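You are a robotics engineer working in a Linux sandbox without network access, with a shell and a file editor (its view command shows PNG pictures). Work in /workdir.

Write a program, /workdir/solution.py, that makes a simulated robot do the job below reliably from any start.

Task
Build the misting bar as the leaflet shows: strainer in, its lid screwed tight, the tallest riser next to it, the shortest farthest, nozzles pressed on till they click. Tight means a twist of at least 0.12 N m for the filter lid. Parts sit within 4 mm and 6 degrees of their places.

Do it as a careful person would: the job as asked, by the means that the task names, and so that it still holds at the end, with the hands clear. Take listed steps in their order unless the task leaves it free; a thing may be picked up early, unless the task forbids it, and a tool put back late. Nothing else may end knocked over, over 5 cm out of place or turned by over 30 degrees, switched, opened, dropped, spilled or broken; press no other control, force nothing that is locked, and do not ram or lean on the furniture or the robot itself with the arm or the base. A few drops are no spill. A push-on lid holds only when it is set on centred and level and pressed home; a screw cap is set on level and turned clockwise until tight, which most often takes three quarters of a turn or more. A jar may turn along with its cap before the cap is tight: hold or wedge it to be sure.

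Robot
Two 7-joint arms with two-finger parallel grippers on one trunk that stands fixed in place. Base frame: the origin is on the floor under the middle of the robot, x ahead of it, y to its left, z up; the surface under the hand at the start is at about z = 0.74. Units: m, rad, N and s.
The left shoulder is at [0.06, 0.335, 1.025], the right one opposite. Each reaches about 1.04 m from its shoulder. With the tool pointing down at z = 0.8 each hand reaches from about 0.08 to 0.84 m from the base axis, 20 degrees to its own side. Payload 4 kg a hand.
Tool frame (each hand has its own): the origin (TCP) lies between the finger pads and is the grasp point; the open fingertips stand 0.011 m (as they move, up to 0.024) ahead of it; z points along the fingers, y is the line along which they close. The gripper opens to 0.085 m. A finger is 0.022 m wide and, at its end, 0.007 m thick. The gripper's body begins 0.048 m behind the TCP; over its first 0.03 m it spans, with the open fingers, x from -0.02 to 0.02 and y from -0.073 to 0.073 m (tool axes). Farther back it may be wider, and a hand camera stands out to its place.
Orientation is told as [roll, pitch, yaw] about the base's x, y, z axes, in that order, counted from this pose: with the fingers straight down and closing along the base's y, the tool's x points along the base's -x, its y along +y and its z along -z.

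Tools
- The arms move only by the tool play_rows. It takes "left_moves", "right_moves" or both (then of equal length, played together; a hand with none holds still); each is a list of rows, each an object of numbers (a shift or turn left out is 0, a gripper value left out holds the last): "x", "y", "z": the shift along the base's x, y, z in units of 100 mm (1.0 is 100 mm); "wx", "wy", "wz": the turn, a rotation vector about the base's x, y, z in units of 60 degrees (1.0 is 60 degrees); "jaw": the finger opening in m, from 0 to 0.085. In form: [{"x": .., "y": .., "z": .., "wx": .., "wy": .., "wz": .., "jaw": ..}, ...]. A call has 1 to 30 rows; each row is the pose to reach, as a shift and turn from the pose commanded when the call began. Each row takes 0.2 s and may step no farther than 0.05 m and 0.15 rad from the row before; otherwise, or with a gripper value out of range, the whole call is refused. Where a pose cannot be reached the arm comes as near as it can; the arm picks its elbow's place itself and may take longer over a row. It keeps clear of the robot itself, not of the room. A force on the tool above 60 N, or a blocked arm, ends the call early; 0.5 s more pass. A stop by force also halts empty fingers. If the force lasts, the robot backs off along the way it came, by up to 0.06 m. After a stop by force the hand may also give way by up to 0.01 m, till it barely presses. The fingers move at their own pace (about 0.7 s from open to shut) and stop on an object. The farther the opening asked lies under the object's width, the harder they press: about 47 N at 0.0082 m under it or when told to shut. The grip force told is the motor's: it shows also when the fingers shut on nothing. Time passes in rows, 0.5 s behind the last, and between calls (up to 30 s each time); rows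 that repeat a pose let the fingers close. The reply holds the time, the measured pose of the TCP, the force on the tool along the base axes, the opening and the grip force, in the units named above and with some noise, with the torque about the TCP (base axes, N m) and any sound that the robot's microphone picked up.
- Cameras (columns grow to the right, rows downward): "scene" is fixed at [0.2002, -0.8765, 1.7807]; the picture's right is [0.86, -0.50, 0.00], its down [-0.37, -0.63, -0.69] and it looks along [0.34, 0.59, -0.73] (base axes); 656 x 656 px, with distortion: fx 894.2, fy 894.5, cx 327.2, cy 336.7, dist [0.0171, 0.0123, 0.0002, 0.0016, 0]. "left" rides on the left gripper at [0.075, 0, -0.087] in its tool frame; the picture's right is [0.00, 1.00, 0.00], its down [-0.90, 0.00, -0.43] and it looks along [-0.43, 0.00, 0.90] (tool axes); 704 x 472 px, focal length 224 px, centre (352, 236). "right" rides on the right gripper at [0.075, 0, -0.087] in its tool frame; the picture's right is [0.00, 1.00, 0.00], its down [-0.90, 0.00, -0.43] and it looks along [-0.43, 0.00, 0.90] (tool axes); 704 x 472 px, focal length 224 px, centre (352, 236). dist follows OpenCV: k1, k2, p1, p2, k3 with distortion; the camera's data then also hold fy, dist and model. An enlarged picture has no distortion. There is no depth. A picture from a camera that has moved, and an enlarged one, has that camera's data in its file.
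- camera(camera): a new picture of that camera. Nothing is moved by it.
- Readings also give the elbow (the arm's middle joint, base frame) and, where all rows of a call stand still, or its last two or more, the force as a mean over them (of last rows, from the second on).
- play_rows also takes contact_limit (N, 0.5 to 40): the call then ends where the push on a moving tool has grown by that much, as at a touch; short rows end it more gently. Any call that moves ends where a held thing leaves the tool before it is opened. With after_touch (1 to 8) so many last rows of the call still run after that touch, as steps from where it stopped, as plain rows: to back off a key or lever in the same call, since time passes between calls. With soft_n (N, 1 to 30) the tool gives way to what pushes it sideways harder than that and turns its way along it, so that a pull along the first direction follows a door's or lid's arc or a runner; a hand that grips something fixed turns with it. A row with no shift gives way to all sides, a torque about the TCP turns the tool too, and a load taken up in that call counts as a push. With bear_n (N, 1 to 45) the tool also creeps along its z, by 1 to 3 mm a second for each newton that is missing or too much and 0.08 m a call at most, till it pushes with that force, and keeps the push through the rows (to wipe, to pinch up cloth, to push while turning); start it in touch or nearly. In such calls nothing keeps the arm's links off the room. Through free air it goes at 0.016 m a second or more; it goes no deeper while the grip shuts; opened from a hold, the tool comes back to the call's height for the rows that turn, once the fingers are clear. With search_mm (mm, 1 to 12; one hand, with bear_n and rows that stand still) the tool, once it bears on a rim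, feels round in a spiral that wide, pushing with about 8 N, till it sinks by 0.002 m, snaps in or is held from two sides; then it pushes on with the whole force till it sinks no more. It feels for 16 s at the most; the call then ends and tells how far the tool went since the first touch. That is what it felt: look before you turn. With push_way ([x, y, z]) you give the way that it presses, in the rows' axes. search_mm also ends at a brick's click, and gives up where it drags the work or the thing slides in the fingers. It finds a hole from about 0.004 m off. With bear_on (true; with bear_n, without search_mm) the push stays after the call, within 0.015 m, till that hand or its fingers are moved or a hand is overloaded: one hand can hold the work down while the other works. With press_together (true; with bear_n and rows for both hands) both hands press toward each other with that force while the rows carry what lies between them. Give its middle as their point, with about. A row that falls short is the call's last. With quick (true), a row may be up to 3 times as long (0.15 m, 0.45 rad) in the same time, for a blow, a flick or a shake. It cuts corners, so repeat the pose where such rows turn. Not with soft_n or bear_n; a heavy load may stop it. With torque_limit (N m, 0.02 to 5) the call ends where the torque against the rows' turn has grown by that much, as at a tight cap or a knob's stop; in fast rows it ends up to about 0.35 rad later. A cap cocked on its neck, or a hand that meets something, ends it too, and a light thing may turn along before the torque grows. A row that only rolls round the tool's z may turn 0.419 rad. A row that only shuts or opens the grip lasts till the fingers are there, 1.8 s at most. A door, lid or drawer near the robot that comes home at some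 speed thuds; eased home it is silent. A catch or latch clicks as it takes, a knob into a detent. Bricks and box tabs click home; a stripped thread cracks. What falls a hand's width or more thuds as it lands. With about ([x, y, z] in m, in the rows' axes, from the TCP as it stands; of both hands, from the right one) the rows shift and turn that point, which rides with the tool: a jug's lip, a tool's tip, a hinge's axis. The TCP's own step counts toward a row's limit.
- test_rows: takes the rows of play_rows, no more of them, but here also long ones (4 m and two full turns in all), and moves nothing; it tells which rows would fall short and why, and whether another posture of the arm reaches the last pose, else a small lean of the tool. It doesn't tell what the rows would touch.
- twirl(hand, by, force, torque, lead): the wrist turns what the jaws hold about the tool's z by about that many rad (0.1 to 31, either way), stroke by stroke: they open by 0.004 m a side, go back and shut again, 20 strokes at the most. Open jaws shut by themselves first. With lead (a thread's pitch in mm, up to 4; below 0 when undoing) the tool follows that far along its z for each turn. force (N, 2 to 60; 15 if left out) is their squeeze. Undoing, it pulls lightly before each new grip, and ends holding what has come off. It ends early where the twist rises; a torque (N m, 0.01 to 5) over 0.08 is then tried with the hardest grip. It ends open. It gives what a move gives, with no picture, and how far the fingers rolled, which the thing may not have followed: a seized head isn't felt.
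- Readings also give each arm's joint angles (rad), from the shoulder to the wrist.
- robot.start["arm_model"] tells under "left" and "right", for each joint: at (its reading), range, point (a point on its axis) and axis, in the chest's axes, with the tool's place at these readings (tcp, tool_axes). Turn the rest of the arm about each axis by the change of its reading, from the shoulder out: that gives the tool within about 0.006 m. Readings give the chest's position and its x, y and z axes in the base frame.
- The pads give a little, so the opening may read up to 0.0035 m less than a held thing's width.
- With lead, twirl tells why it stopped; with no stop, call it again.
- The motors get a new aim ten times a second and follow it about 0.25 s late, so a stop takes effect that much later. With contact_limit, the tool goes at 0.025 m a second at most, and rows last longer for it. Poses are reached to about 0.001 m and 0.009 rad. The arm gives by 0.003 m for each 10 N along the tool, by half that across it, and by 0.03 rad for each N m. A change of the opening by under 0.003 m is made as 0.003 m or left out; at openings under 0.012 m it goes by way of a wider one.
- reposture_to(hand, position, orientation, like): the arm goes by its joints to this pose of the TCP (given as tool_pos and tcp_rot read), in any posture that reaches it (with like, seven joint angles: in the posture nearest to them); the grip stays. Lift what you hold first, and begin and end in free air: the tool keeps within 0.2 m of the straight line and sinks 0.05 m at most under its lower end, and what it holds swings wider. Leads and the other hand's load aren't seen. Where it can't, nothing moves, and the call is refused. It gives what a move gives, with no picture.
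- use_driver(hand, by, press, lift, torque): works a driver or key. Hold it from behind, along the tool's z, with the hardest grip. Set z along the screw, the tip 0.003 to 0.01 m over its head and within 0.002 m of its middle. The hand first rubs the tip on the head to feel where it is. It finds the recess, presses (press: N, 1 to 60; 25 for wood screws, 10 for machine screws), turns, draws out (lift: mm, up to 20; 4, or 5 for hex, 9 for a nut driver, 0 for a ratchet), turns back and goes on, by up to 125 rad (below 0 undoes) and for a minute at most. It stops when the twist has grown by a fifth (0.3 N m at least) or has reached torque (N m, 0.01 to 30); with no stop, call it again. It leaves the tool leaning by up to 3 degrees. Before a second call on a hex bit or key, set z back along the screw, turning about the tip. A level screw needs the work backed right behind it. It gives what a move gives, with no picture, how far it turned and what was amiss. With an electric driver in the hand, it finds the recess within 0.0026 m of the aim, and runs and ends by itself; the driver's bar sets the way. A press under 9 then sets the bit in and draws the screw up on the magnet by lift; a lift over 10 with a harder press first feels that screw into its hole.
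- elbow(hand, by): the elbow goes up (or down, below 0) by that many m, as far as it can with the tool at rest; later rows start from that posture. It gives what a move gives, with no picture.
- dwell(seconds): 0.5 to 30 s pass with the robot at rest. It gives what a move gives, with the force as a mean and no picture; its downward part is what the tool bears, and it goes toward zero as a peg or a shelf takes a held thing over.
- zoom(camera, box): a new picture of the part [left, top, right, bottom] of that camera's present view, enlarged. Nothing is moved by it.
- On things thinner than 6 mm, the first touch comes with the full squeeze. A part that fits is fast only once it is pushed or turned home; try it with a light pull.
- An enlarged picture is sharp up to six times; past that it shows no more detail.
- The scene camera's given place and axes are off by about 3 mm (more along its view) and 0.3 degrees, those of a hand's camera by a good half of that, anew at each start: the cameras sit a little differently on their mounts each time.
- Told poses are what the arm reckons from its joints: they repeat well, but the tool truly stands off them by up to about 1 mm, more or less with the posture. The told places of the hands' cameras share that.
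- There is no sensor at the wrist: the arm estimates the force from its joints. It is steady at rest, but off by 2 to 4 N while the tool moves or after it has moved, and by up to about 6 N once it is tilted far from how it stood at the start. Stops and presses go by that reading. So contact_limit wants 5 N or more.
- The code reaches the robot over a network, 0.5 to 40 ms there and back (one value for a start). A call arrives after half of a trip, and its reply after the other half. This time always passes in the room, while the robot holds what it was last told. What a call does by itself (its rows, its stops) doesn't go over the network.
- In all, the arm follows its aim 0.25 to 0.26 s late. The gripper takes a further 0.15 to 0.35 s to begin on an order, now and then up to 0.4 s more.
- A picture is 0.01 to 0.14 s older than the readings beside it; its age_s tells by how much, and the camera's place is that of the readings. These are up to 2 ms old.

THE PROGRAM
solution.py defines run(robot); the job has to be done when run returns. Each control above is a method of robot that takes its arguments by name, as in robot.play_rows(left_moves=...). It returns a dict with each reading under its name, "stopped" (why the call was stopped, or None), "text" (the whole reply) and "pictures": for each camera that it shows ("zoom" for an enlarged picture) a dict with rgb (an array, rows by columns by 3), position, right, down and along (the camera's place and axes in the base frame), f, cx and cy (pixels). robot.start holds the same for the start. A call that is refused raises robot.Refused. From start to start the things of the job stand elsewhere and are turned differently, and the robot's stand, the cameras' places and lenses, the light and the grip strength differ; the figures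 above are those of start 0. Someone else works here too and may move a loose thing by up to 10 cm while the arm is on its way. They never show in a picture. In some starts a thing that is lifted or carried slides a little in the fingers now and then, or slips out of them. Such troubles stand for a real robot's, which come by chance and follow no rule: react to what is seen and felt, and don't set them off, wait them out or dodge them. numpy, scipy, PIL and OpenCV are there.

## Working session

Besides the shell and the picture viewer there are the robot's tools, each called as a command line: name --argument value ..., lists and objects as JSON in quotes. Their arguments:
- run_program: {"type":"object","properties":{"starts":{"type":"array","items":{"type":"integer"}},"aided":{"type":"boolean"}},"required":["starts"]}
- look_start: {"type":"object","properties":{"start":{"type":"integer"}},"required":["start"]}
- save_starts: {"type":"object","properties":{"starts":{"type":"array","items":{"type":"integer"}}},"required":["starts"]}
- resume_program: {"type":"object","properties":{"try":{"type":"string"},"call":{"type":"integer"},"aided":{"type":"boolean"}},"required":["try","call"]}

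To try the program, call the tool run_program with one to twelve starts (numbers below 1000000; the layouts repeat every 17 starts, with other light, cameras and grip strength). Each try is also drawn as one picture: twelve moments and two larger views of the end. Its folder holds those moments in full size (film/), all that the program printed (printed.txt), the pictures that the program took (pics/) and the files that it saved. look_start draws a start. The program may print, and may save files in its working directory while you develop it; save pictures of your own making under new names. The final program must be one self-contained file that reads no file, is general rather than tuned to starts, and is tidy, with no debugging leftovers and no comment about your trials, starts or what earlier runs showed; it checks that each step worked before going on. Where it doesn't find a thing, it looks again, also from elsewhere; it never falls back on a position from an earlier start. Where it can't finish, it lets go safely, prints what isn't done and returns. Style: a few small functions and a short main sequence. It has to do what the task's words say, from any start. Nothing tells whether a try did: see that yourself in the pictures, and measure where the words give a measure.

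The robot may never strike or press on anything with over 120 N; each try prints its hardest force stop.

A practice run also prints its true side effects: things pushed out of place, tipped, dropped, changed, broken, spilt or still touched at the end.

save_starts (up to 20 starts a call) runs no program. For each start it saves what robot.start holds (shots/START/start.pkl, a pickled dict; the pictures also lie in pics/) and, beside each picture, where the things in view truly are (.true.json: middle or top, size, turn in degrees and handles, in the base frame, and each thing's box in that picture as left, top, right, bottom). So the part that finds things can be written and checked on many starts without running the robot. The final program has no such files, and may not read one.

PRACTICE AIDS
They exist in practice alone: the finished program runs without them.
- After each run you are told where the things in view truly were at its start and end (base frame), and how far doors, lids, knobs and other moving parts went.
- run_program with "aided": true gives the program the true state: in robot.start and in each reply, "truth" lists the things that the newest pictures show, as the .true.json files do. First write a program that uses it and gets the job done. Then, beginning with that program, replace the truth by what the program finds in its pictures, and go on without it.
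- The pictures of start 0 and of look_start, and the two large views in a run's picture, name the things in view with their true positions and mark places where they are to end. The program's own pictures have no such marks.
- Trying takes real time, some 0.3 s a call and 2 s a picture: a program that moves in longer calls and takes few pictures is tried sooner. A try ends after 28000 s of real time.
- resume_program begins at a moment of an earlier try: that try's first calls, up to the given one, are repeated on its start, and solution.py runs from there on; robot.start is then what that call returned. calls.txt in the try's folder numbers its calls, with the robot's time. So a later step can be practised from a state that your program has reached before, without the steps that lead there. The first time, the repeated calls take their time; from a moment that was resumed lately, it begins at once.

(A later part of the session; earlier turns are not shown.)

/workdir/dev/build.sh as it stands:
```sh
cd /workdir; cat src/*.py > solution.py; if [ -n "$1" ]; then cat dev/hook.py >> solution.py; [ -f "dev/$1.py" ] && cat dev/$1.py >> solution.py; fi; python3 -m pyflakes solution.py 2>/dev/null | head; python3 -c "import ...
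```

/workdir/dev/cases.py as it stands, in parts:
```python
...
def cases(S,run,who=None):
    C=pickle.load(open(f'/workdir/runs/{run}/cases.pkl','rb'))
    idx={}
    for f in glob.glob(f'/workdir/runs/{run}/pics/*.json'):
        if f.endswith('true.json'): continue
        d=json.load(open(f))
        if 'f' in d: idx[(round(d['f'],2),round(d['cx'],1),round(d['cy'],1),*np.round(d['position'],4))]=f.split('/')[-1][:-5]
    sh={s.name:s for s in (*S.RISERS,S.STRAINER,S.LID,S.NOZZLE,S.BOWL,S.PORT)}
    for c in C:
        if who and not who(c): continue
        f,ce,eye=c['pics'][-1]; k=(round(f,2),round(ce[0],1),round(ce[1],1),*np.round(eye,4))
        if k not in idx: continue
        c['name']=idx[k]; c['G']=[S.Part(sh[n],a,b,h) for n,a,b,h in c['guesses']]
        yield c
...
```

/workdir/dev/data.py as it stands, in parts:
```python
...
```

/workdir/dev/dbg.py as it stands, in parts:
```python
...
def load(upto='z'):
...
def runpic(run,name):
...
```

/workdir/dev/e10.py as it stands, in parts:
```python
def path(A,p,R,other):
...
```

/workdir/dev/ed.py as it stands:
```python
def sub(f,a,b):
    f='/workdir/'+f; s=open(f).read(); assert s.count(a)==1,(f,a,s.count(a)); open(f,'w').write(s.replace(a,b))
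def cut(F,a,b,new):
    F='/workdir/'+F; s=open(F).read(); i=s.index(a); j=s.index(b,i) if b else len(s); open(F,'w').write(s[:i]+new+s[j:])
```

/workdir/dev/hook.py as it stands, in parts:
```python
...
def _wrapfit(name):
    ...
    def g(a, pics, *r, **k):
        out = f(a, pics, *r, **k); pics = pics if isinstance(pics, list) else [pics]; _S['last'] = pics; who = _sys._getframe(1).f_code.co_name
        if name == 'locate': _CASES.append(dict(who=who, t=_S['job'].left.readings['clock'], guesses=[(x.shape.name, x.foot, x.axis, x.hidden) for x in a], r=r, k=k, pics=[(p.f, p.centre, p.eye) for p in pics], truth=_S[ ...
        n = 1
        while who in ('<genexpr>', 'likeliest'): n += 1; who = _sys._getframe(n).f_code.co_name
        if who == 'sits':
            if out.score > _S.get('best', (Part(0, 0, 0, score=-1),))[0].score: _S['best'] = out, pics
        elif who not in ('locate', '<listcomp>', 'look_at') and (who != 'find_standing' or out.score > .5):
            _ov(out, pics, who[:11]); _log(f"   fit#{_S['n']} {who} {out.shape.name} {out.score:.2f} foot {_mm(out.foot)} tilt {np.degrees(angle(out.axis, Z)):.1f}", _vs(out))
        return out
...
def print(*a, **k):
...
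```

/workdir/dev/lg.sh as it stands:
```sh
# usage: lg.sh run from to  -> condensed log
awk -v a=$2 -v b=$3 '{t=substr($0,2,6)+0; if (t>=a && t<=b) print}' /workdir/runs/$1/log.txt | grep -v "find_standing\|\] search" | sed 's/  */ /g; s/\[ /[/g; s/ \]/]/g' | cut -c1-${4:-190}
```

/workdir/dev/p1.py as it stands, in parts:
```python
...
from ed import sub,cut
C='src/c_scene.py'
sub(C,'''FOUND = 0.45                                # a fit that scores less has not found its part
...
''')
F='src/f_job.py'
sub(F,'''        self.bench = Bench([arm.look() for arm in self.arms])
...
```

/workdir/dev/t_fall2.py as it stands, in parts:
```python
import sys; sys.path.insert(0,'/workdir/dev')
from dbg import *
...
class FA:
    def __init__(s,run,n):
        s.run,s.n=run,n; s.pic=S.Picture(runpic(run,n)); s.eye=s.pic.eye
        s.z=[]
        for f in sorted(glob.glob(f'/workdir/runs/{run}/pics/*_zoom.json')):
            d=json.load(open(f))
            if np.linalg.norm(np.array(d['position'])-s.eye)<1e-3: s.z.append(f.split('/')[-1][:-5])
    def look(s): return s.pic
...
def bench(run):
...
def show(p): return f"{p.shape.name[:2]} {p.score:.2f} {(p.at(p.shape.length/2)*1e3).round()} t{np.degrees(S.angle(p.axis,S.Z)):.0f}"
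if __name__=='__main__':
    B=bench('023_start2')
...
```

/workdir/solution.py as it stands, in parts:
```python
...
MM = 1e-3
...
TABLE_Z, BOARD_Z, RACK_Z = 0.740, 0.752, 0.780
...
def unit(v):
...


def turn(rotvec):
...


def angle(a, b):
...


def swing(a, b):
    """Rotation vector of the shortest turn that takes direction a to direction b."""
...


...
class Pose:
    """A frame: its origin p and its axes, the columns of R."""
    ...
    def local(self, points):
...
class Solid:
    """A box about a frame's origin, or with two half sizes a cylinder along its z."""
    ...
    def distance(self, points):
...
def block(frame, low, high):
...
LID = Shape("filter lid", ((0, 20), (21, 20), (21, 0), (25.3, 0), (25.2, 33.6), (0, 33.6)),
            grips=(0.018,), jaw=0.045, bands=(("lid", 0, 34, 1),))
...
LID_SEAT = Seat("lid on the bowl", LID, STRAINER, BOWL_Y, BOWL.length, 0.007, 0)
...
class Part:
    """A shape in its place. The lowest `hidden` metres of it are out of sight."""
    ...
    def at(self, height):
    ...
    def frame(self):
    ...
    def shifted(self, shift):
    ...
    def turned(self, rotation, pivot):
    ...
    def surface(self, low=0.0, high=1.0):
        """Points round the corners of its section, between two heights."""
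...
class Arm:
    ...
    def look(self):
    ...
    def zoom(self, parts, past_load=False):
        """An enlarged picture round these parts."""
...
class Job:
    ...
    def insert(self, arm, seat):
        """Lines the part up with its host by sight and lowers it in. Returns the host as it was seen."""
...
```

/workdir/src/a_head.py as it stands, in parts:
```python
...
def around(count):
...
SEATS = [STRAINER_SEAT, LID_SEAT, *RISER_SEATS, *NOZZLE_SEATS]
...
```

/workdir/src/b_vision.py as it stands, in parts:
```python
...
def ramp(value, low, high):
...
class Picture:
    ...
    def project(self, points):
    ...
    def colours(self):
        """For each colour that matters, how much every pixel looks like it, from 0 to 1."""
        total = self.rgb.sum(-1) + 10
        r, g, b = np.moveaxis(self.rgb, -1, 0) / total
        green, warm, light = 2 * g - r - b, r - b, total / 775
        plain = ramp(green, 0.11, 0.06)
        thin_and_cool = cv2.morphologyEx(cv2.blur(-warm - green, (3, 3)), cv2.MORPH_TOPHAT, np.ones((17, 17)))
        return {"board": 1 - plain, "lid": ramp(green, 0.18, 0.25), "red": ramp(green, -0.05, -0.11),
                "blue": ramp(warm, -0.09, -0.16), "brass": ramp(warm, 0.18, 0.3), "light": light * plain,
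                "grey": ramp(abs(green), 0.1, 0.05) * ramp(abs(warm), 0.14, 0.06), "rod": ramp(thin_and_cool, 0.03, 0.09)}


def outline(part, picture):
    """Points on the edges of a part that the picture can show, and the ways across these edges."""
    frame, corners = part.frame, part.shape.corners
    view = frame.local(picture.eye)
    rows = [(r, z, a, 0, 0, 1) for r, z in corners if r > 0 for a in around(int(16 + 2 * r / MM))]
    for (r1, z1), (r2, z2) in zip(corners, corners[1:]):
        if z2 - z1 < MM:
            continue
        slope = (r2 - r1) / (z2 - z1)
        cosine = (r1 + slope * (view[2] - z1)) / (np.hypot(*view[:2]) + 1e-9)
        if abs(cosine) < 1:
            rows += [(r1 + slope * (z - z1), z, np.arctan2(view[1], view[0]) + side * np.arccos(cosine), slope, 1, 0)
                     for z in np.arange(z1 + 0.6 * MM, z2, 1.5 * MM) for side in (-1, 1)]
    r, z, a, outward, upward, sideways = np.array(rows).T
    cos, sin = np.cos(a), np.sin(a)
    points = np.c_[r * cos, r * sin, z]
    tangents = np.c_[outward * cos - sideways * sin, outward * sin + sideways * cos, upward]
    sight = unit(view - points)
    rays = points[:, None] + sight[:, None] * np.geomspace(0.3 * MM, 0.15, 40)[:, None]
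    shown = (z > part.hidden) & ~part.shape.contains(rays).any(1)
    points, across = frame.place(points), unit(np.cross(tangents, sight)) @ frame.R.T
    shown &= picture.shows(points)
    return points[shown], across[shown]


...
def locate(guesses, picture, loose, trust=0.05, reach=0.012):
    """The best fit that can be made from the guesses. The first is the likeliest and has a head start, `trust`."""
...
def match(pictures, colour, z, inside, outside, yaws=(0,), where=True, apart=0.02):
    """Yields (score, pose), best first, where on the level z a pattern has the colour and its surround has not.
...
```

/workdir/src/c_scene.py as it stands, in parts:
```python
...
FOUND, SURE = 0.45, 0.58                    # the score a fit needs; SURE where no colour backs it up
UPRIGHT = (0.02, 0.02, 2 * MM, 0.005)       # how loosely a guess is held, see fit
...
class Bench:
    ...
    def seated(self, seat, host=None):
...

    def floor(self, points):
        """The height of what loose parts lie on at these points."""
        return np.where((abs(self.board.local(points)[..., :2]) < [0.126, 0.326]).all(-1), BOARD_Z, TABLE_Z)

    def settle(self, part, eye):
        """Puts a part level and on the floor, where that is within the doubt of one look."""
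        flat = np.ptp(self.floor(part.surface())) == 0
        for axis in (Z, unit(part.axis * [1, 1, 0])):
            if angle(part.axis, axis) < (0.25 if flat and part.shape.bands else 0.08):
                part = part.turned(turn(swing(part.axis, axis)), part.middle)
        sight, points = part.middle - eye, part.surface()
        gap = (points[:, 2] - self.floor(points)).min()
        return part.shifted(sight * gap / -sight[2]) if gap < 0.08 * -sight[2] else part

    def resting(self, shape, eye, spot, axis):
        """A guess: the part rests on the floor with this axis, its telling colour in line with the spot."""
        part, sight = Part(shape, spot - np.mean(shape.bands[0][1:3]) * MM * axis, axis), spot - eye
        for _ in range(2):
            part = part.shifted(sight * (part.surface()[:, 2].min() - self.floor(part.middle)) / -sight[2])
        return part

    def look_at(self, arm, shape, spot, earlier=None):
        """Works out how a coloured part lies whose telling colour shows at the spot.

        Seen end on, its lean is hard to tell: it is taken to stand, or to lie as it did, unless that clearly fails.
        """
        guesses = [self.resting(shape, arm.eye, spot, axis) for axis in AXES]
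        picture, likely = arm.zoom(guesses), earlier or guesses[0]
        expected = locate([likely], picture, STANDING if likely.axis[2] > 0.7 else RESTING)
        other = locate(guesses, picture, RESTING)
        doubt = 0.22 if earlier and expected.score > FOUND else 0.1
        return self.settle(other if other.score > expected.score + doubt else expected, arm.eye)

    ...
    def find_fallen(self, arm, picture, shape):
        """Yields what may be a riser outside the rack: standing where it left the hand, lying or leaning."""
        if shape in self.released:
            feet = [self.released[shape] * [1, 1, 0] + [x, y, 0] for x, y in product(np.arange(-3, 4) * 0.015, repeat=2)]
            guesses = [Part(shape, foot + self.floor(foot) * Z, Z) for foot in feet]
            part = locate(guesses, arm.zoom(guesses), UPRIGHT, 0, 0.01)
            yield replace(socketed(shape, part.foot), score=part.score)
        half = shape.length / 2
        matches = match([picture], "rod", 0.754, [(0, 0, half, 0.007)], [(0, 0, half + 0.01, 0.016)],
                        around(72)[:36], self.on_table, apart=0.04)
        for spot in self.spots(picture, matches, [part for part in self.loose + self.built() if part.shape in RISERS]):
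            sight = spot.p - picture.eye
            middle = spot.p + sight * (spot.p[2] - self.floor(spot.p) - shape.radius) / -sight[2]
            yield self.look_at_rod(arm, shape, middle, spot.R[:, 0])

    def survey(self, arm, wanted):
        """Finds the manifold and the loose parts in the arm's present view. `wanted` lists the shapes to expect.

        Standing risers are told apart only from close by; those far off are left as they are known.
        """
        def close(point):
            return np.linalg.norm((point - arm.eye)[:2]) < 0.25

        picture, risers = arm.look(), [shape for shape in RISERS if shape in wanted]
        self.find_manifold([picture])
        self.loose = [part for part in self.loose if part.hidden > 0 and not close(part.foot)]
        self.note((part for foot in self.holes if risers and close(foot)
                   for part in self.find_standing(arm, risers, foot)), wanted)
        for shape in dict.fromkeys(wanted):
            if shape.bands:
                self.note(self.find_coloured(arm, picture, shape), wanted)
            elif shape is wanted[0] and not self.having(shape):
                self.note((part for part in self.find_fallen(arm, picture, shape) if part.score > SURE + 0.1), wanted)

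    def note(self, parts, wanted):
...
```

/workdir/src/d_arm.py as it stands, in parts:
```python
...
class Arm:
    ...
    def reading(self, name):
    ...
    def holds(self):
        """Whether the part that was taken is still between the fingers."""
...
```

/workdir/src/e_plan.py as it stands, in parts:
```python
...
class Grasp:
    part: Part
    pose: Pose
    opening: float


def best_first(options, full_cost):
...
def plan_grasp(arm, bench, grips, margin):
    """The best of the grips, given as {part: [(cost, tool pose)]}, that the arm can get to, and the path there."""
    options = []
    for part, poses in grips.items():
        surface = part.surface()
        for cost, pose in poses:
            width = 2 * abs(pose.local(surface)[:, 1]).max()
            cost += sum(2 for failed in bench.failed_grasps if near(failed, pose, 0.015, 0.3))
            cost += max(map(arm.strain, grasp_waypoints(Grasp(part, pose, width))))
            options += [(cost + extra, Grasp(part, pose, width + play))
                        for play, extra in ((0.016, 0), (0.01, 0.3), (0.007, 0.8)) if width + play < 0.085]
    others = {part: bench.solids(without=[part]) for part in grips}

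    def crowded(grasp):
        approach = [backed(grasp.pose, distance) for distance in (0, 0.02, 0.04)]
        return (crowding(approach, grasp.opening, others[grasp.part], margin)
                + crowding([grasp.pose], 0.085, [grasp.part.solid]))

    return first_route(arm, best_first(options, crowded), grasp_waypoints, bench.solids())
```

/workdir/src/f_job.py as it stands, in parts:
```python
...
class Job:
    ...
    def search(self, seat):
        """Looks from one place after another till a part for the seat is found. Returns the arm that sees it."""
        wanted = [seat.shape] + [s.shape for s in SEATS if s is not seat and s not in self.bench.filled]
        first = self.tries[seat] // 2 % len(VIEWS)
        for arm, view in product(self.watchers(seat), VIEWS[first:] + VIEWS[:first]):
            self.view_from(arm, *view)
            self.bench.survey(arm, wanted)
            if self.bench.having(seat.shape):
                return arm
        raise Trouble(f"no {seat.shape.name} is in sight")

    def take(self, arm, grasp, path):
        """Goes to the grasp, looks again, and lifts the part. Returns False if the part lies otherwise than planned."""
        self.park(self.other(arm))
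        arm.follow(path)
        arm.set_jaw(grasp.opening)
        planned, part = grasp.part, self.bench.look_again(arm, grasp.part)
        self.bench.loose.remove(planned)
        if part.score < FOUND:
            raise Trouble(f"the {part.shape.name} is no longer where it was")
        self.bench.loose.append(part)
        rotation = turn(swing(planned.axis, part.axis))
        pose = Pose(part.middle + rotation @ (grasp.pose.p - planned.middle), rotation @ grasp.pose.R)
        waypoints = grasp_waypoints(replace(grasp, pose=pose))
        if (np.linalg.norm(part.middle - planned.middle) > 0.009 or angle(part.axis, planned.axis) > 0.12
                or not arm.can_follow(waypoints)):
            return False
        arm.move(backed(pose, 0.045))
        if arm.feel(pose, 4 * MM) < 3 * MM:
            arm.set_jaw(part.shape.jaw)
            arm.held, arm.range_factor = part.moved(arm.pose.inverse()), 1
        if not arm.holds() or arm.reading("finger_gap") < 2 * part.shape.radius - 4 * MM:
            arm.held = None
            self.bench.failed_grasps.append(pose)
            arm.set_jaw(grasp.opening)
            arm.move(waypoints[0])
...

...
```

```bash
cd /workdir; python3 - <<'E'
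import sys; sys.path.insert(0,'dev')
from ed import *
sub('src/c_scene.py','''            part = locate(guesses, arm.zoom(guesses), UPRIGHT, 0, 0.01)
''','''            rough = locate(guesses, arm.zoom(guesses), UPRIGHT, 0, 0.01)
            part = locate([rough], arm.zoom([rough]), UPRIGHT)
''')
sub('src/b_vision.py','''        return {"board": 1 - plain, "lid": ramp(green, 0.18, 0.25), "red": ramp(green, -0.05, -0.11),
                "blue": ramp(warm, -0.09, -0.16), "brass": ramp(warm, 0.18, 0.3), "light": light * plain,
                "grey": ramp(abs(green), 0.1, 0.05) * ramp(abs(warm), 0.14, 0.06), "rod": ramp(thin_and_cool, 0.03, 0.09)}
''','''        blue = ramp(warm, -0.09, -0.16)
        return {"board": 1 - plain, "lid": ramp(green, 0.18, 0.25), "red": ramp(green, -0.05, -0.11), "blue": blue,
                "brass": ramp(warm, 0.18, 0.3), "grey": ramp(abs(green), 0.1, 0.05) * ramp(abs(warm), 0.14, 0.06),
                "light": light * plain, "rod": ramp(thin_and_cool, 0.03, 0.09) * (1 - blue)}
''')
cut('src/c_scene.py','    def floor(self','    def look_at(self','''    def floor(self, points):
        """The height of the board or the table at these points."""
        return np.where((abs(self.board.local(points)[..., :2]) < [0.126, 0.326]).all(-1), BOARD_Z, TABLE_Z)

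    def perch(self, eye, spot):
        """The height of the rack's or the lid's top, if something seen in line with the spot has to lie on it."""
        tops = [block(self.rack, (-0.092, -0.017, -MM), (0.092, 0.017, MM))]
        if LID_SEAT in self.filled:
            tops.append(Solid(Pose(self.seated(LID_SEAT).at(LID.length), self.rack.R), (0.022, MM)))
        return max((top.frame.p[2] for top in tops
                    if top.distance(spot + (spot - eye) * (top.frame.p - spot)[2] / (spot - eye)[2]) < 0), default=0)

    def settle(self, part, eye):
        """Puts a part level and on what is under it, where that is within the doubt of one look."""
        flat = np.ptp(self.floor(part.surface())) == 0
        for axis in (Z, unit(part.axis * [1, 1, 0])):
            if angle(part.axis, axis) < (0.25 if flat and part.shape.bands else 0.08):
                part = part.turned(turn(swing(part.axis, axis)), part.middle)
        sight, points = part.middle - eye, part.surface()
        gap = (points[:, 2] - self.floor(points).clip(self.perch(eye, part.middle) * bool(part.shape.bands))).min()
        return part.shifted(sight * gap / -sight[2]) if gap < 0.08 * -sight[2] else part

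    def resting(self, shape, eye, spot, axis):
        """A guess: the part rests with this axis, its telling colour in line with the spot."""
        part, sight = Part(shape, spot - np.mean(shape.bands[0][1:3]) * MM * axis, axis), spot - eye
        for _ in range(2):
            under = max(self.floor(part.middle), self.perch(eye, spot))
            part = part.shifted(sight * (part.surface()[:, 2].min() - under) / -sight[2])
        return part

''')
E
sed -i "s/if who == 'sits':/if who == 'look_at_rod': who = 'rod'\n        if who == 'sits':/; s/(who != 'find_standing' or out.score > .5)/(who not in ('find_standing', 'rod') or out.score > .5)/" dev/hook.py; sh dev/build.sh dropB; python3 -c "import ast;ast.parse(open('solution.py').read())"
```

```text
1478 solution.py
```

run_program --starts '[0,1,7,15,3,10]' --aided true

```text
start 0: the program ran to its end; ended at 195 s after 155 calls; force stops 0; side effects: none; picture: runs/030_start0/film.png
truly, at the start (base frame, m): strainer middle [0.568, 0.234, 0.778], turned -95.0 degrees; tall riser middle [0.63, -0.267, 0.827], turned -90.0 degrees; medium riser middle [0.69, -0.267, 0.812], turned -90.0 degrees; short riser middle [0.57, -0.267, 0.797], turned -90.0 degrees; filter lid middle [0.748, 0.211, 0.769], turned -97.0 degrees; mist nozzle middle [0.559, -0.342, 0.762], turned 116.0 degrees; mist nozzle middle [0.645, -0.319, 0.762], turned -79.0 degrees; mist nozzle middle [0.685, -0.408, 0.75], turned -82.0 degrees; mist manifold middle [0.63, -0.05, 0.789], turned -90.0 degrees; green potting board middle [0.62, -0.052, 0.76], turned -90.0 degrees
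truly, at the end (base frame, m): strainer middle [0.568, 0.234, 0.778], turned -95.0 degrees; tall riser middle [0.63, -0.036, 0.86], turned -81.0 degrees; medium riser middle [0.63, -0.102, 0.845], turned -58.0 degrees; short riser middle [0.63, -0.167, 0.83], turned -56.0 degrees; filter lid middle [0.748, 0.211, 0.769], turned -97.0 degrees; mist nozzle middle [0.561, -0.341, 0.762], turned 26.0 degrees; mist nozzle middle [0.647, -0.319, 0.762], turned 10.0 degrees; mist nozzle middle [0.685, -0.408, 0.75], turned -82.0 degrees
Trying again: DROPPED tall riser at [ 596. -142.  964.]
The misting bar is built.

start 1: the program ran to its end; ended at 180 s after 153 calls; force stops 0; side effects: none; picture: runs/030_start1/film.png
truly, at the start (base frame, m): strainer middle [0.503, 0.223, 0.755], turned -95.0 degrees; tall riser middle [0.68, -0.217, 0.827], turned -90.0 degrees; medium riser middle [0.74, -0.217, 0.812], turned -90.0 degrees; short riser middle [0.62, -0.217, 0.797], turned -90.0 degrees; filter lid middle [0.728, 0.301, 0.769], turned 52.0 degrees; mist nozzle middle [0.584, -0.264, 0.762], turned 47.0 degrees; mist nozzle middle [0.686, -0.312, 0.762], turned 17.0 degrees; mist nozzle middle [0.728, -0.279, 0.762], turned 50.0 degrees; mist manifold middle [0.68, 0.0, 0.789], turned -90.0 degrees; green potting board middle [0.67, -0.002, 0.76], turned -90.0 degrees
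truly, at the end (base frame, m): strainer middle [0.503, 0.223, 0.755], turned -95.0 degrees; tall riser middle [0.68, 0.013, 0.86], turned -71.0 degrees; medium riser middle [0.68, -0.052, 0.845], turned -78.0 degrees; short riser middle [0.681, -0.116, 0.83], turned -81.0 degrees; filter lid middle [0.728, 0.301, 0.769], turned 52.0 degrees; mist nozzle middle [0.586, -0.264, 0.762], turned -10.0 degrees; mist nozzle middle [0.686, -0.314, 0.762], turned -68.0 degrees; mist nozzle middle [0.732, -0.281, 0.763], turned -36.0 degrees
Trying again: DROPPED short riser at [ 618. -186.  882.]
The misting bar is built.

start 7: the program ran to its end; ended at 224 s after 162 calls; force stops 0; side effects: none; picture: runs/030_start7/film.png
truly, at the start (base frame, m): strainer middle [0.516, 0.221, 0.778], turned 121.0 degrees; tall riser middle [0.63, -0.167, 0.827], turned -90.0 degrees; medium riser middle [0.69, -0.167, 0.812], turned -90.0 degrees; short riser middle [0.57, -0.167, 0.797], turned -90.0 degrees; filter lid middle [0.707, 0.287, 0.769], turned -26.0 degrees; mist nozzle middle [0.595, -0.209, 0.762], turned -163.0 degrees; mist nozzle middle [0.655, -0.259, 0.762], turned -35.0 degrees; mist nozzle middle [0.791, -0.272, 0.75], turned -46.0 degrees; mist manifold middle [0.63, 0.05, 0.789], turned -90.0 degrees; green potting board middle [0.62, 0.048, 0.76], turned -90.0 degrees
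truly, at the end (base frame, m): strainer middle [0.516, 0.221, 0.778], turned 121.0 degrees; tall riser middle [0.63, 0.063, 0.86], turned -73.0 degrees; medium riser middle [0.63, -0.002, 0.845], turned -75.0 degrees; short riser middle [0.63, -0.066, 0.83], turned -78.0 degrees; filter lid middle [0.707, 0.287, 0.769], turned -26.0 degrees; mist nozzle middle [0.596, -0.211, 0.762], turned -73.0 degrees; mist nozzle middle [0.657, -0.257, 0.762], turned 54.0 degrees; mist nozzle middle [0.791, -0.272, 0.75], turned -46.0 degrees
Trying again: DROPPED tall riser at [589. -22. 958.]
The misting bar is built.

start 15: the program ran to its end; ended at 212 s after 164 calls; force stops 0; side effects: none; picture: runs/030_start15/film.png
truly, at the start (base frame, m): strainer middle [0.587, 0.225, 0.778], turned -173.0 degrees; tall riser middle [0.63, -0.267, 0.827], turned -90.0 degrees; medium riser middle [0.69, -0.267, 0.812], turned -90.0 degrees; short riser middle [0.57, -0.267, 0.797], turned -90.0 degrees; filter lid middle [0.678, 0.25, 0.769], turned 28.0 degrees; mist nozzle middle [0.56, -0.373, 0.762], turned -174.0 degrees; mist nozzle middle [0.665, -0.417, 0.75], turned -74.0 degrees; mist nozzle middle [0.771, -0.311, 0.75], turned 3.0 degrees; mist manifold middle [0.63, -0.05, 0.789], turned -90.0 degrees; green potting board middle [0.62, -0.052, 0.76], turned -90.0 degrees
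truly, at the end (base frame, m): strainer middle [0.587, 0.225, 0.778], turned -173.0 degrees; tall riser middle [0.63, -0.037, 0.86], turned -68.0 degrees; medium riser middle [0.63, -0.102, 0.845], turned -67.0 degrees; short riser middle [0.631, -0.167, 0.83], turned -60.0 degrees; filter lid middle [0.678, 0.25, 0.769], turned 28.0 degrees; mist nozzle middle [0.56, -0.371, 0.762], turned 96.0 degrees; mist nozzle middle [0.665, -0.417, 0.75], turned -74.0 degrees; mist nozzle middle [0.771, -0.311, 0.75], turned 3.0 degrees
Trying again: DROPPED short riser at [ 576. -205.  915.]
The misting bar is built.

start 3: the program ran to its end; ended at 2029 s after 905 calls; force stops 0; side effects: none; picture: runs/030_start3/film.png
truly, at the start (base frame, m): strainer middle [0.629, 0.275, 0.778], turned 41.0 degrees; tall riser middle [0.68, -0.217, 0.827], turned -90.0 degrees; medium riser middle [0.74, -0.217, 0.812], turned -90.0 degrees; short riser middle [0.62, -0.217, 0.797], turned -90.0 degrees; filter lid middle [0.703, 0.28, 0.769], turned 150.0 degrees; mist nozzle middle [0.596, -0.369, 0.751], turned -116.0 degrees; mist nozzle middle [0.686, -0.312, 0.762], turned -36.0 degrees; mist nozzle middle [0.784, -0.295, 0.763], turned 121.0 degrees; mist manifold middle [0.68, 0.0, 0.789], turned -90.0 degrees; green potting board middle [0.67, -0.002, 0.76], turned -90.0 degrees
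truly, at the end (base frame, m): strainer middle [0.629, 0.275, 0.778], turned 41.0 degrees; tall riser middle [0.68, 0.013, 0.86], turned -71.0 degrees; medium riser middle [0.68, -0.052, 0.845], turned -79.0 degrees; short riser middle [0.649, -0.112, 0.778], turned -60.0 degrees; filter lid middle [0.703, 0.28, 0.769], turned 150.0 degrees; mist nozzle middle [0.596, -0.369, 0.751], turned -116.0 degrees; mist nozzle middle [0.686, -0.312, 0.762], turned -36.0 degrees; mist nozzle middle [0.784, -0.295, 0.763], turned 121.0 degrees
Trying again: DROPPED short riser at [ 621. -135.  914.]
Trying again: no short riser is in sight
Trying again: no short riser is in sight
Trying again: no short riser is in sight
Trying again: no short riser is in sight
Trying again: no short riser is in sight
Trying again: no short riser is in sight
Trying again: no short riser is in sight
Giving up: 8 tries have failed
Not done: short riser in its port

start 10: the program ran to its end; ended at 251 s after 183 calls; force stops 0; side effects: none; picture: runs/030_start10/film.png
truly, at the start (base frame, m): strainer middle [0.613, 0.233, 0.778], turned -109.0 degrees; tall riser middle [0.68, -0.217, 0.827], turned -90.0 degrees; medium riser middle [0.74, -0.217, 0.812], turned -90.0 degrees; short riser middle [0.62, -0.217, 0.797], turned -90.0 degrees; filter lid middle [0.733, 0.31, 0.769], turned 149.0 degrees; mist nozzle middle [0.596, -0.263, 0.762], turned -131.0 degrees; mist nozzle middle [0.692, -0.31, 0.762], turned 51.0 degrees; mist nozzle middle [0.786, -0.284, 0.762], turned 50.0 degrees; mist manifold middle [0.68, 0.0, 0.789], turned -90.0 degrees; green potting board middle [0.67, -0.002, 0.76], turned -90.0 degrees
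truly, at the end (base frame, m): strainer middle [0.613, 0.233, 0.778], turned -109.0 degrees; tall riser middle [0.68, 0.013, 0.86], turned -72.0 degrees; medium riser middle [0.68, -0.052, 0.845], turned 166.0 degrees; short riser middle [0.68, -0.117, 0.83], turned -84.0 degrees; filter lid middle [0.733, 0.31, 0.769], turned 149.0 degrees; mist nozzle middle [0.598, -0.265, 0.762], turned -42.0 degrees; mist nozzle middle [0.694, -0.312, 0.762], turned -37.0 degrees; mist nozzle middle [0.782, -0.282, 0.763], turned 147.0 degrees
Trying again: DROPPED medium riser at [618. -74. 945.]
The misting bar is built.
```

```bash
cd /workdir; T=$(grep DROPPED runs/030_start3/log.txt | cut -c2-7); echo $T; sh dev/lg.sh 030_start3 110 400 150 | head -50; ls runs/030_start3/pics | grep -v zoom | grep png | sed -n 12,24p | tr '\n' ' '
```

```text
117.1
[111.0] feel short 0.4 lat [-0.3 0.1] F [-0.1 -0.5 -0.1] 
[114.1] took True right p [615.5 -216.5 866.5] q 0.29 0.65 0.15 1.58 -0.16 0.72 0.17 F [0. 0.1 -0.1] gap 14.8 gf 45.4 elb [305. -263. 1360.] opening 3
[117.1] >> Trying again: DROPPED short riser at [621. -135. 914.]
[122.0] inspect
[125.9] sits short riser in its port False 0.39 [669.5 -123. 791.3] err [20.4 -10.7 54.3] tilt 60
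[125.9] sits medium riser in its port True 0.78 [679.5 -49.5 793.6] err [-0.6 2.2 4.6] tilt 0
[125.9] sits tall riser in its port True 0.78 [679.9 14.7 794.2] err [-0.5 1.2 5.2] tilt 0
[133.9] sits short riser in its port False 0.27 [694.9 -106.9 786.3] err [45.9 5. 49.3] tilt 60
[133.9] install short riser in its port
[141.6] fit#28 find_fallen short riser 0.38 foot [658.8 -112.6 750.8] tilt 0.1 err [9.7 -0.5 13.8] tilt 60
[141.6] fit#29 find_fallen short riser 0.33 foot [658.6 -113. 751.4] tilt 0.2 err [9.4 -1. 14.4] tilt 60
[180.2] fit#30 find_fallen short riser 0.33 foot [658.4 -142.5 753.2] tilt 0.0 err [9.4 -30.5 16.2] tilt 60
[180.2] fit#31 find_fallen short riser 0.31 foot [658.5 -142.2 753.1] tilt 0.1 err [9.6 -30.2 16.1] tilt 60
[208.1] fit#32 find_fallen short riser 0.49 foot [671.3 -87.7 751.4] tilt 0.1 err [22.3 24.3 14.4] tilt 60
[208.1] fit#33 find_fallen short riser 0.50 foot [670.8 -87.8 751.8] tilt 0.1 err [21.7 24.3 14.8] tilt 60
[250.2] fit#34 find_fallen short riser 0.46 foot [654.6 -103.9 751.8] tilt 0.0 err [5.6 8.1 14.8] tilt 60
[250.2] fit#35 find_fallen short riser 0.41 foot [654.4 -104.1 752.1] tilt 0.1 err [5.4 7.9 15.1] tilt 60
[270.8] fit#36 find_fallen short riser 0.42 foot [676.3 -100.1 749.3] tilt 0.1 err [27.3 11.9 12.3] tilt 60
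[270.8] fit#37 find_fallen short riser 0.50 foot [680.6 -110.4 748.6] tilt 0.1 err [31.6 1.7 11.6] tilt 60
[270.8] fit#38 rod short riser 0.59 foot [618.9 -128.1 761.9] tilt 66.0 err [3.4 0.6 0.6] tilt 60
[270.8] fit#39 rod short riser 0.51 foot [677.9 -98.4 770.9] tilt 96.5 err [38.1 -26.1 -11.8] tilt 60
[303.4] fit#40 find_fallen short riser 0.50 foot [675.4 -140.2 750.8] tilt 0.1 err [26.3 -28.2 13.8] tilt 60
[303.4] fit#41 find_fallen short riser 0.51 foot [675.3 -139.6 751.2] tilt 0.1 err [26.2 -27.6 14.2] tilt 60
[303.4] fit#42 rod short riser 0.52 foot [318.5 35.6 759.6] tilt 94.7 err [-361.6 121. -21.7] tilt 60
[339.4] fit#43 find_fallen short riser 0.46 foot [673.6 -94.5 751.1] tilt 0.2 err [24.7 17.4 14.1] tilt 60
[339.4] fit#44 find_fallen short riser 0.50 foot [673.2 -91.9 750.7] tilt 0.1 err [24.3 20. 13.7] tilt 60
[379.8] fit#45 find_fallen short riser 0.43 foot [675.1 -142.2 750.6] tilt 0.1 err [26.1 -30.2 13.6] tilt 60
[379.8] fit#46 find_fallen short riser 0.37 foot [674.7 -141.9 750.7] tilt 0.1 err [25.8 -29.8 13.7] tilt 60
[379.8] >> Trying again: no short riser is in sight
[379.8] inspect
[398.8] sits short riser in its port False 0.40 [669.8 -122.6 790.4] err [20.9 -10.5 53.4] tilt 60
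[398.8] sits medium riser in its port True 0.78 [679.9 -49.6 793.5] err [-0.2 2.1 4.5] tilt 0
[398.8] sits tall riser in its port True 0.77 [680.1 14.5 794.2] err [-0.2 0.9 5.2] tilt 0
124_right.png 133_left.png 140_right.png 159_right.png 173_right.png 191_right.png 202_left.png 214_left.png 227_left.png 242_left.png 253_right.png 261_left.png 268_right.png 
```

```bash
cd /workdir; python3 - <<'E'
import sys; sys.path.insert(0,'dev')
from dbg import *
S=load('c')
rows=[]
for n in ('140_right','159_right','173_right','191_right'):
    p=S.Picture(runpic('030_start3',n)); u=p.project(np.array([.649,-.112,.778]))
    f=lambda im: cv2.resize(cv2.getRectSubPix(im,(100,100),(float(u[0]),float(u[1]))),(300,300),interpolation=cv2.INTER_CUBIC)
    rows.append(np.vstack([f(p.rgb.astype(np.uint8)),f((np.dstack([p.colours['rod']]*3)*255).astype(np.uint8))]))
Image.fromarray(np.hstack(rows)).save('/tmp/a.png')
E
```

```text
(no output)
```

View /tmp/a.png

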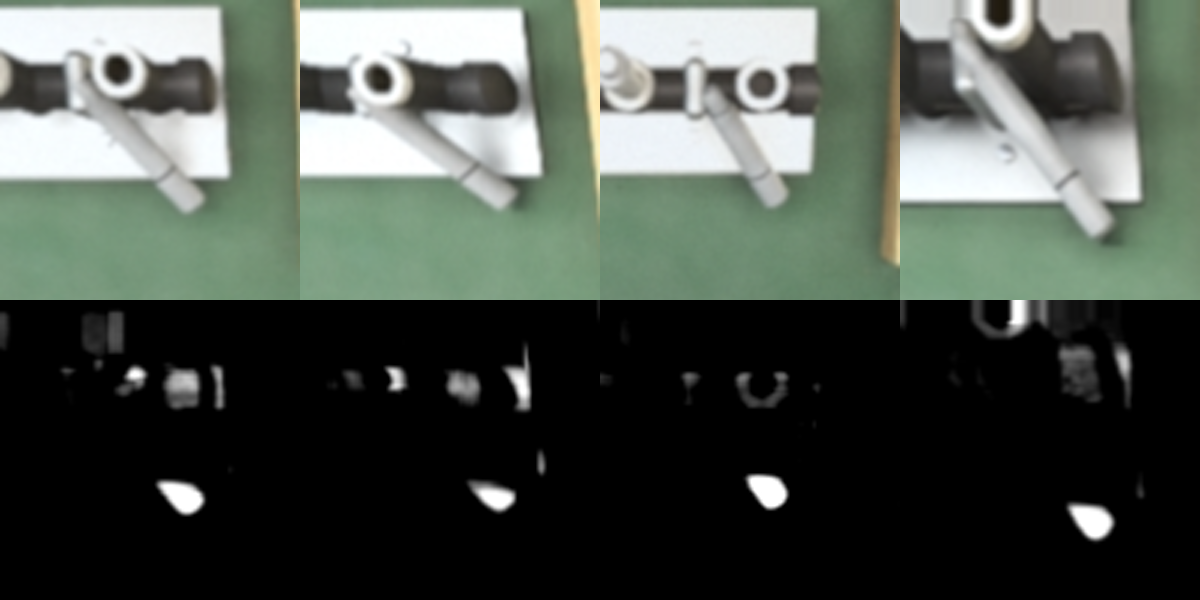

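```bash
cd /workdir; cat > dev/t_rod.py <<'E'
import sys; sys.path.insert(0,'/workdir/dev')
from t_fall2 import *
import os
def data():
    if os.path.exists('/tmp/rod.pkl'): return pickle.load(open('/tmp/rod.pkl','rb'))
    out=[]
    for d in sorted(glob.glob('/workdir/runs/0[23]*_start*/cases.pkl')):
        run=d.split('/')[-2]; C=pickle.load(open(d,'rb'))
        want={}
        for c in C:
            if c['pics'][-1][2][2]<1.1 or not c['truth']: continue
            for t in c['truth']:
                if 'riser' in t['name'] and 30<t['tilt']<150: want.setdefault((tuple(np.round(c['pics'][-1][2],3)),t['name'],tuple(np.round(t['centre'],2))),(c,t))
        if not want: continue
        files=sorted(f for f in glob.glob(f'/workdir/runs/{run}/pics/*.json') if 'true' not in f); files.sort(key=lambda f:int(f.split('/')[-1].split('_')[0]))
        J=[(f.split('/')[-1][:-5],json.load(open(f))) for f in files]
        seen=set()
        for (eye,name,cen),(c,t) in want.items():
            f,ce,e=c['pics'][-1]; last=None
            for n,j in J:
                if 'zoom' not in n: last=(n,j)
                elif abs(j['f']-f)<.01 and abs(j['cx']-ce[0])<.1 and np.linalg.norm(np.array(j['position'])-e)<1e-5: break
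            k=(tuple(np.round(np.array(eye)/.03)),cen)
            if last and np.linalg.norm(np.array(last[1]['position'])-e)<2e-3 and k not in seen and np.linalg.norm((t['centre']-e)[:2])<.3:
                seen.add(k); out.append((run,last[0],name,np.array(t['centre']),t['tilt']))
    pickle.dump(out,open('/tmp/rod.pkl','wb')); return out
if __name__=='__main__':
    D=data(); print(len(D)); Bs={}
    for run,n,name,c,tilt in D:
        B=Bs.setdefault(run,None) or bench(run); Bs[run]=B
        p=S.Picture(runpic(run,n)); shape=[s for s in S.RISERS if s.name==name][0]; half=shape.length/2
        col=p.colours
        tot=p.rgb.sum(-1)+10; light=cv2.blur(tot,(2,2)); cl=cv2.morphologyEx(light,cv2.MORPH_CLOSE,np.ones((17,17)))
        r=light/cl; dim=S.ramp(r,.93,.85)*S.ramp(r,.4,.55)*col['grey']*S.ramp(cl,450,550)
        col['rod2']=np.maximum(col['rod'],dim)
        t=np.sqrt(p.tone+10); g=np.sqrt(sum((cv2.Sobel(t,-1,a,1-a)**2).sum(-1) for a in (0,1)))/8
        col['edge']=S.ramp(g,.12,.45)
        res=[]
        for colour,ins,outs in (('rod',[(0,0,half,.007)],[(0,0,half+.01,.016)]),('rod2',[(0,0,half,.007)],[(0,0,half+.01,.016)]),('edge',[(0,s*.008,half-.006,.002) for s in (1,-1)],[(0,0,half-.006,.015)])):
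            M=list(S.islice(S.match([p],colour,.754,ins,outs,S.around(72)[:36],B.on_table,apart=.04),8))
            want=c+(c-p.eye)*(c[2]-.754)/(p.eye-c)[2]
            hit=[(i,s,np.linalg.norm(m.p-want)) for i,(s,m) in enumerate(M) if np.linalg.norm(m.p-want)<.028]
            res.append(f"{colour} "+("#%d %.2f %2.0f"%(hit[0][0],hit[0][1],hit[0][2]*1e3) if hit else '--        '))
        print(run[1:].replace('_start','/'),n[:5],name[0],tilt,*res,flush=True)
E
python3 dev/t_rod.py
```

```text
27
23/2 271_r t 90 rod #0 0.78  1 rod2 #0 0.74  1 edge --        
23/2 302_r t 90 rod #0 0.79  3 rod2 #0 0.74  3 edge --        
23/2 367_r t 90 rod #0 0.80  4 rod2 #0 0.67  4 edge --        
29/1 042_r t 90 rod #0 0.78  2 rod2 #0 0.78  2 edge --        
29/1 109_r t 90 rod #0 0.84  3 rod2 #0 0.84  3 edge --        
29/1 124_r t 90 rod #4 0.33  5 rod2 #5 0.33  5 edge --        
29/1 138_r t 90 rod --         rod2 --         edge --        
29/1 151_r t 90 rod #0 0.88  2 rod2 #0 0.87  2 edge #4 0.28  4
29/1 199_r t 90 rod #0 0.86  4 rod2 #0 0.86  4 edge --        
29/1 214_r t 90 rod #0 0.85  4 rod2 #0 0.85  4 edge --        
29/1 231_r t 90 rod #0 0.80  5 rod2 #0 0.80  5 edge --        
29/1 292_r t 90 rod #3 0.33  4 rod2 #3 0.33  4 edge #3 0.40 20
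29/1 306_r t 90 rod #0 0.81  3 rod2 #0 0.81  3 edge --        
29/1 368_r t 90 rod #0 0.87  2 rod2 #0 0.87  2 edge #0 0.35  6
29/15 042_r t 76 rod #0 0.56 22 rod2 #0 0.61  1 edge #3 0.36  3
29/15 070_r t 76 rod #1 0.43 12 rod2 #0 0.67  4 edge --        
29/15 082_r t 76 rod #0 0.57 23 rod2 #0 0.52 15 edge --        
29/15 096_r t 76 rod #1 0.40 10 rod2 #0 0.56 26 edge --        
29/2 124_r s 90 rod #0 0.81  5 rod2 #0 0.81  5 edge --        
29/2 134_l s 90 rod #0 0.76  3 rod2 #0 0.76  3 edge --        
29/4 121_r s 90 rod #0 0.83  2 rod2 #0 0.80  2 edge --        
29/4 169_r s 90 rod #0 0.83  2 rod2 #0 0.69  2 edge --        
30/10 082_r m 90 rod #0 0.79  3 rod2 #0 0.72  3 edge --        
30/3 124_r s 60 rod --         rod2 #1 0.48  2 edge --        
30/3 173_r s 60 rod --         rod2 #0 0.68  4 edge #6 0.39  5
30/3 191_r s 60 rod --         rod2 #3 0.32  8 edge --        
30/3 227_l s 60 rod #5 0.33 23 rod2 #0 0.53 10 edge --        
```

```bash
cd /workdir; python3 - <<'E'
import sys; sys.path.insert(0,'dev')
from ed import *
cut('src/b_vision.py','        plain = ramp(green, 0.11','def outline','''        plain, grey = ramp(green, 0.11, 0.06), ramp(abs(green), 0.1, 0.05) * ramp(abs(warm), 0.14, 0.06)
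        blue, window = ramp(warm, -0.09, -0.16), np.ones((17, 17))
        thin_and_cool = cv2.morphologyEx(cv2.blur(-warm - green, (3, 3)), cv2.MORPH_TOPHAT, window)
        ground = cv2.morphologyEx(light, cv2.MORPH_CLOSE, window)
        dim_on_white = ramp(light / ground, 0.93, 0.85) * ramp(light / ground, 0.4, 0.55) * ramp(ground, 0.58, 0.71)
        return {"board": 1 - plain, "lid": ramp(green, 0.18, 0.25), "red": ramp(green, -0.05, -0.11), "blue": blue,
                "brass": ramp(warm, 0.18, 0.3), "grey": grey, "light": light * plain,
                "rod": np.maximum(ramp(thin_and_cool, 0.03, 0.09) * (1 - blue), dim_on_white * grey)}


''')
sub('src/c_scene.py','def survey(self, arm, wanted):','def survey(self, arm, wanted, strict=True):')
sub('src/c_scene.py','''                self.note((part for part in self.find_fallen(arm, picture, shape) if part.score > SURE + 0.1), wanted)''','''                need = SURE + 0.1 * strict
                self.note((part for part in self.find_fallen(arm, picture, shape) if part.score > need), wanted)''')
sub('src/f_job.py','self.bench.survey(arm, wanted)','self.bench.survey(arm, wanted, strict=self.tries[seat] < 2)')
sub('src/e_plan.py','''    pose: Pose
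    opening: float
''','''    pose: Pose
    width: float
    opening: float
''')
sub('src/e_plan.py','Grasp(part, pose, width))))','Grasp(part, pose, width, width))))')
sub('src/e_plan.py','Grasp(part, pose, width + play))','Grasp(part, pose, width, width + play))')
sub('src/f_job.py','''        if not arm.holds() or arm.reading("finger_gap") < 2 * part.shape.radius - 4 * MM:''','''        if not (arm.holds() and 2 * part.shape.radius - 4 * MM < arm.reading("finger_gap") < grasp.width + 4 * MM):''')
E
cat > dev/res.py <<'E'
_lr = Job.look_round
def _resumed(self):
    _lr(self)
    self.begun, self.fast, self.bench.filled = set(_DONE), set(_DONE), set(_DONE)
    self.tries[[s for s in SEATS if s not in _DONE][0]] = 1
Job.look_round = _resumed
E
(echo 'SEATS[:] = SEATS[2:5]; _DONE = SEATS[:2]'; cat dev/res.py) > dev/r1.py; sh dev/build.sh r1; grep -n "" runs/030_start3/calls.txt | awk '$2>=116 && $2<=127' | head -12
```

```text
1473 solution.py
97:97 117.1 s play_rows
98:98 119.6 s dwell
99:99 120.5 s play_rows
100:100 122.0 s play_rows
101:101 122.1 s test_rows
102:102 124.6 s play_rows
103:103 125.9 s play_rows
104:104 125.9 s camera
105:105 126.7 s zoom
106:106 126.9 s zoom
107:107 127.0 s zoom
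```

resume_program --try "030_start3" --call 103 --aided true

```text
start 3: the program ran to its end; ended at 543 s after 205 calls; force stops 0; side effects: none; picture: runs/031_start3/film.png
truly, at the start (base frame, m): strainer middle [0.629, 0.275, 0.778], turned 41.0 degrees; tall riser middle [0.68, -0.217, 0.827], turned -90.0 degrees; medium riser middle [0.74, -0.217, 0.812], turned -90.0 degrees; short riser middle [0.62, -0.217, 0.797], turned -90.0 degrees; filter lid middle [0.703, 0.28, 0.769], turned 150.0 degrees; mist nozzle middle [0.596, -0.369, 0.751], turned -116.0 degrees; mist nozzle middle [0.686, -0.312, 0.762], turned -36.0 degrees; mist nozzle middle [0.784, -0.295, 0.763], turned 121.0 degrees; mist manifold middle [0.68, 0.0, 0.789], turned -90.0 degrees; green potting board middle [0.67, -0.002, 0.76], turned -90.0 degrees
truly, at the end (base frame, m): strainer middle [0.629, 0.275, 0.778], turned 41.0 degrees; tall riser middle [0.682, 0.012, 0.86], turned -71.0 degrees; medium riser middle [0.683, -0.052, 0.845], turned -78.0 degrees; short riser middle [0.684, -0.117, 0.83], turned -90.0 degrees; filter lid middle [0.703, 0.28, 0.769], turned 150.0 degrees; mist nozzle middle [0.596, -0.369, 0.751], turned -116.0 degrees; mist nozzle middle [0.686, -0.312, 0.762], turned -36.0 degrees; mist nozzle middle [0.784, -0.295, 0.763], turned 121.0 degrees
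Trying again: the fingers missed the short riser
The misting bar is built.
```

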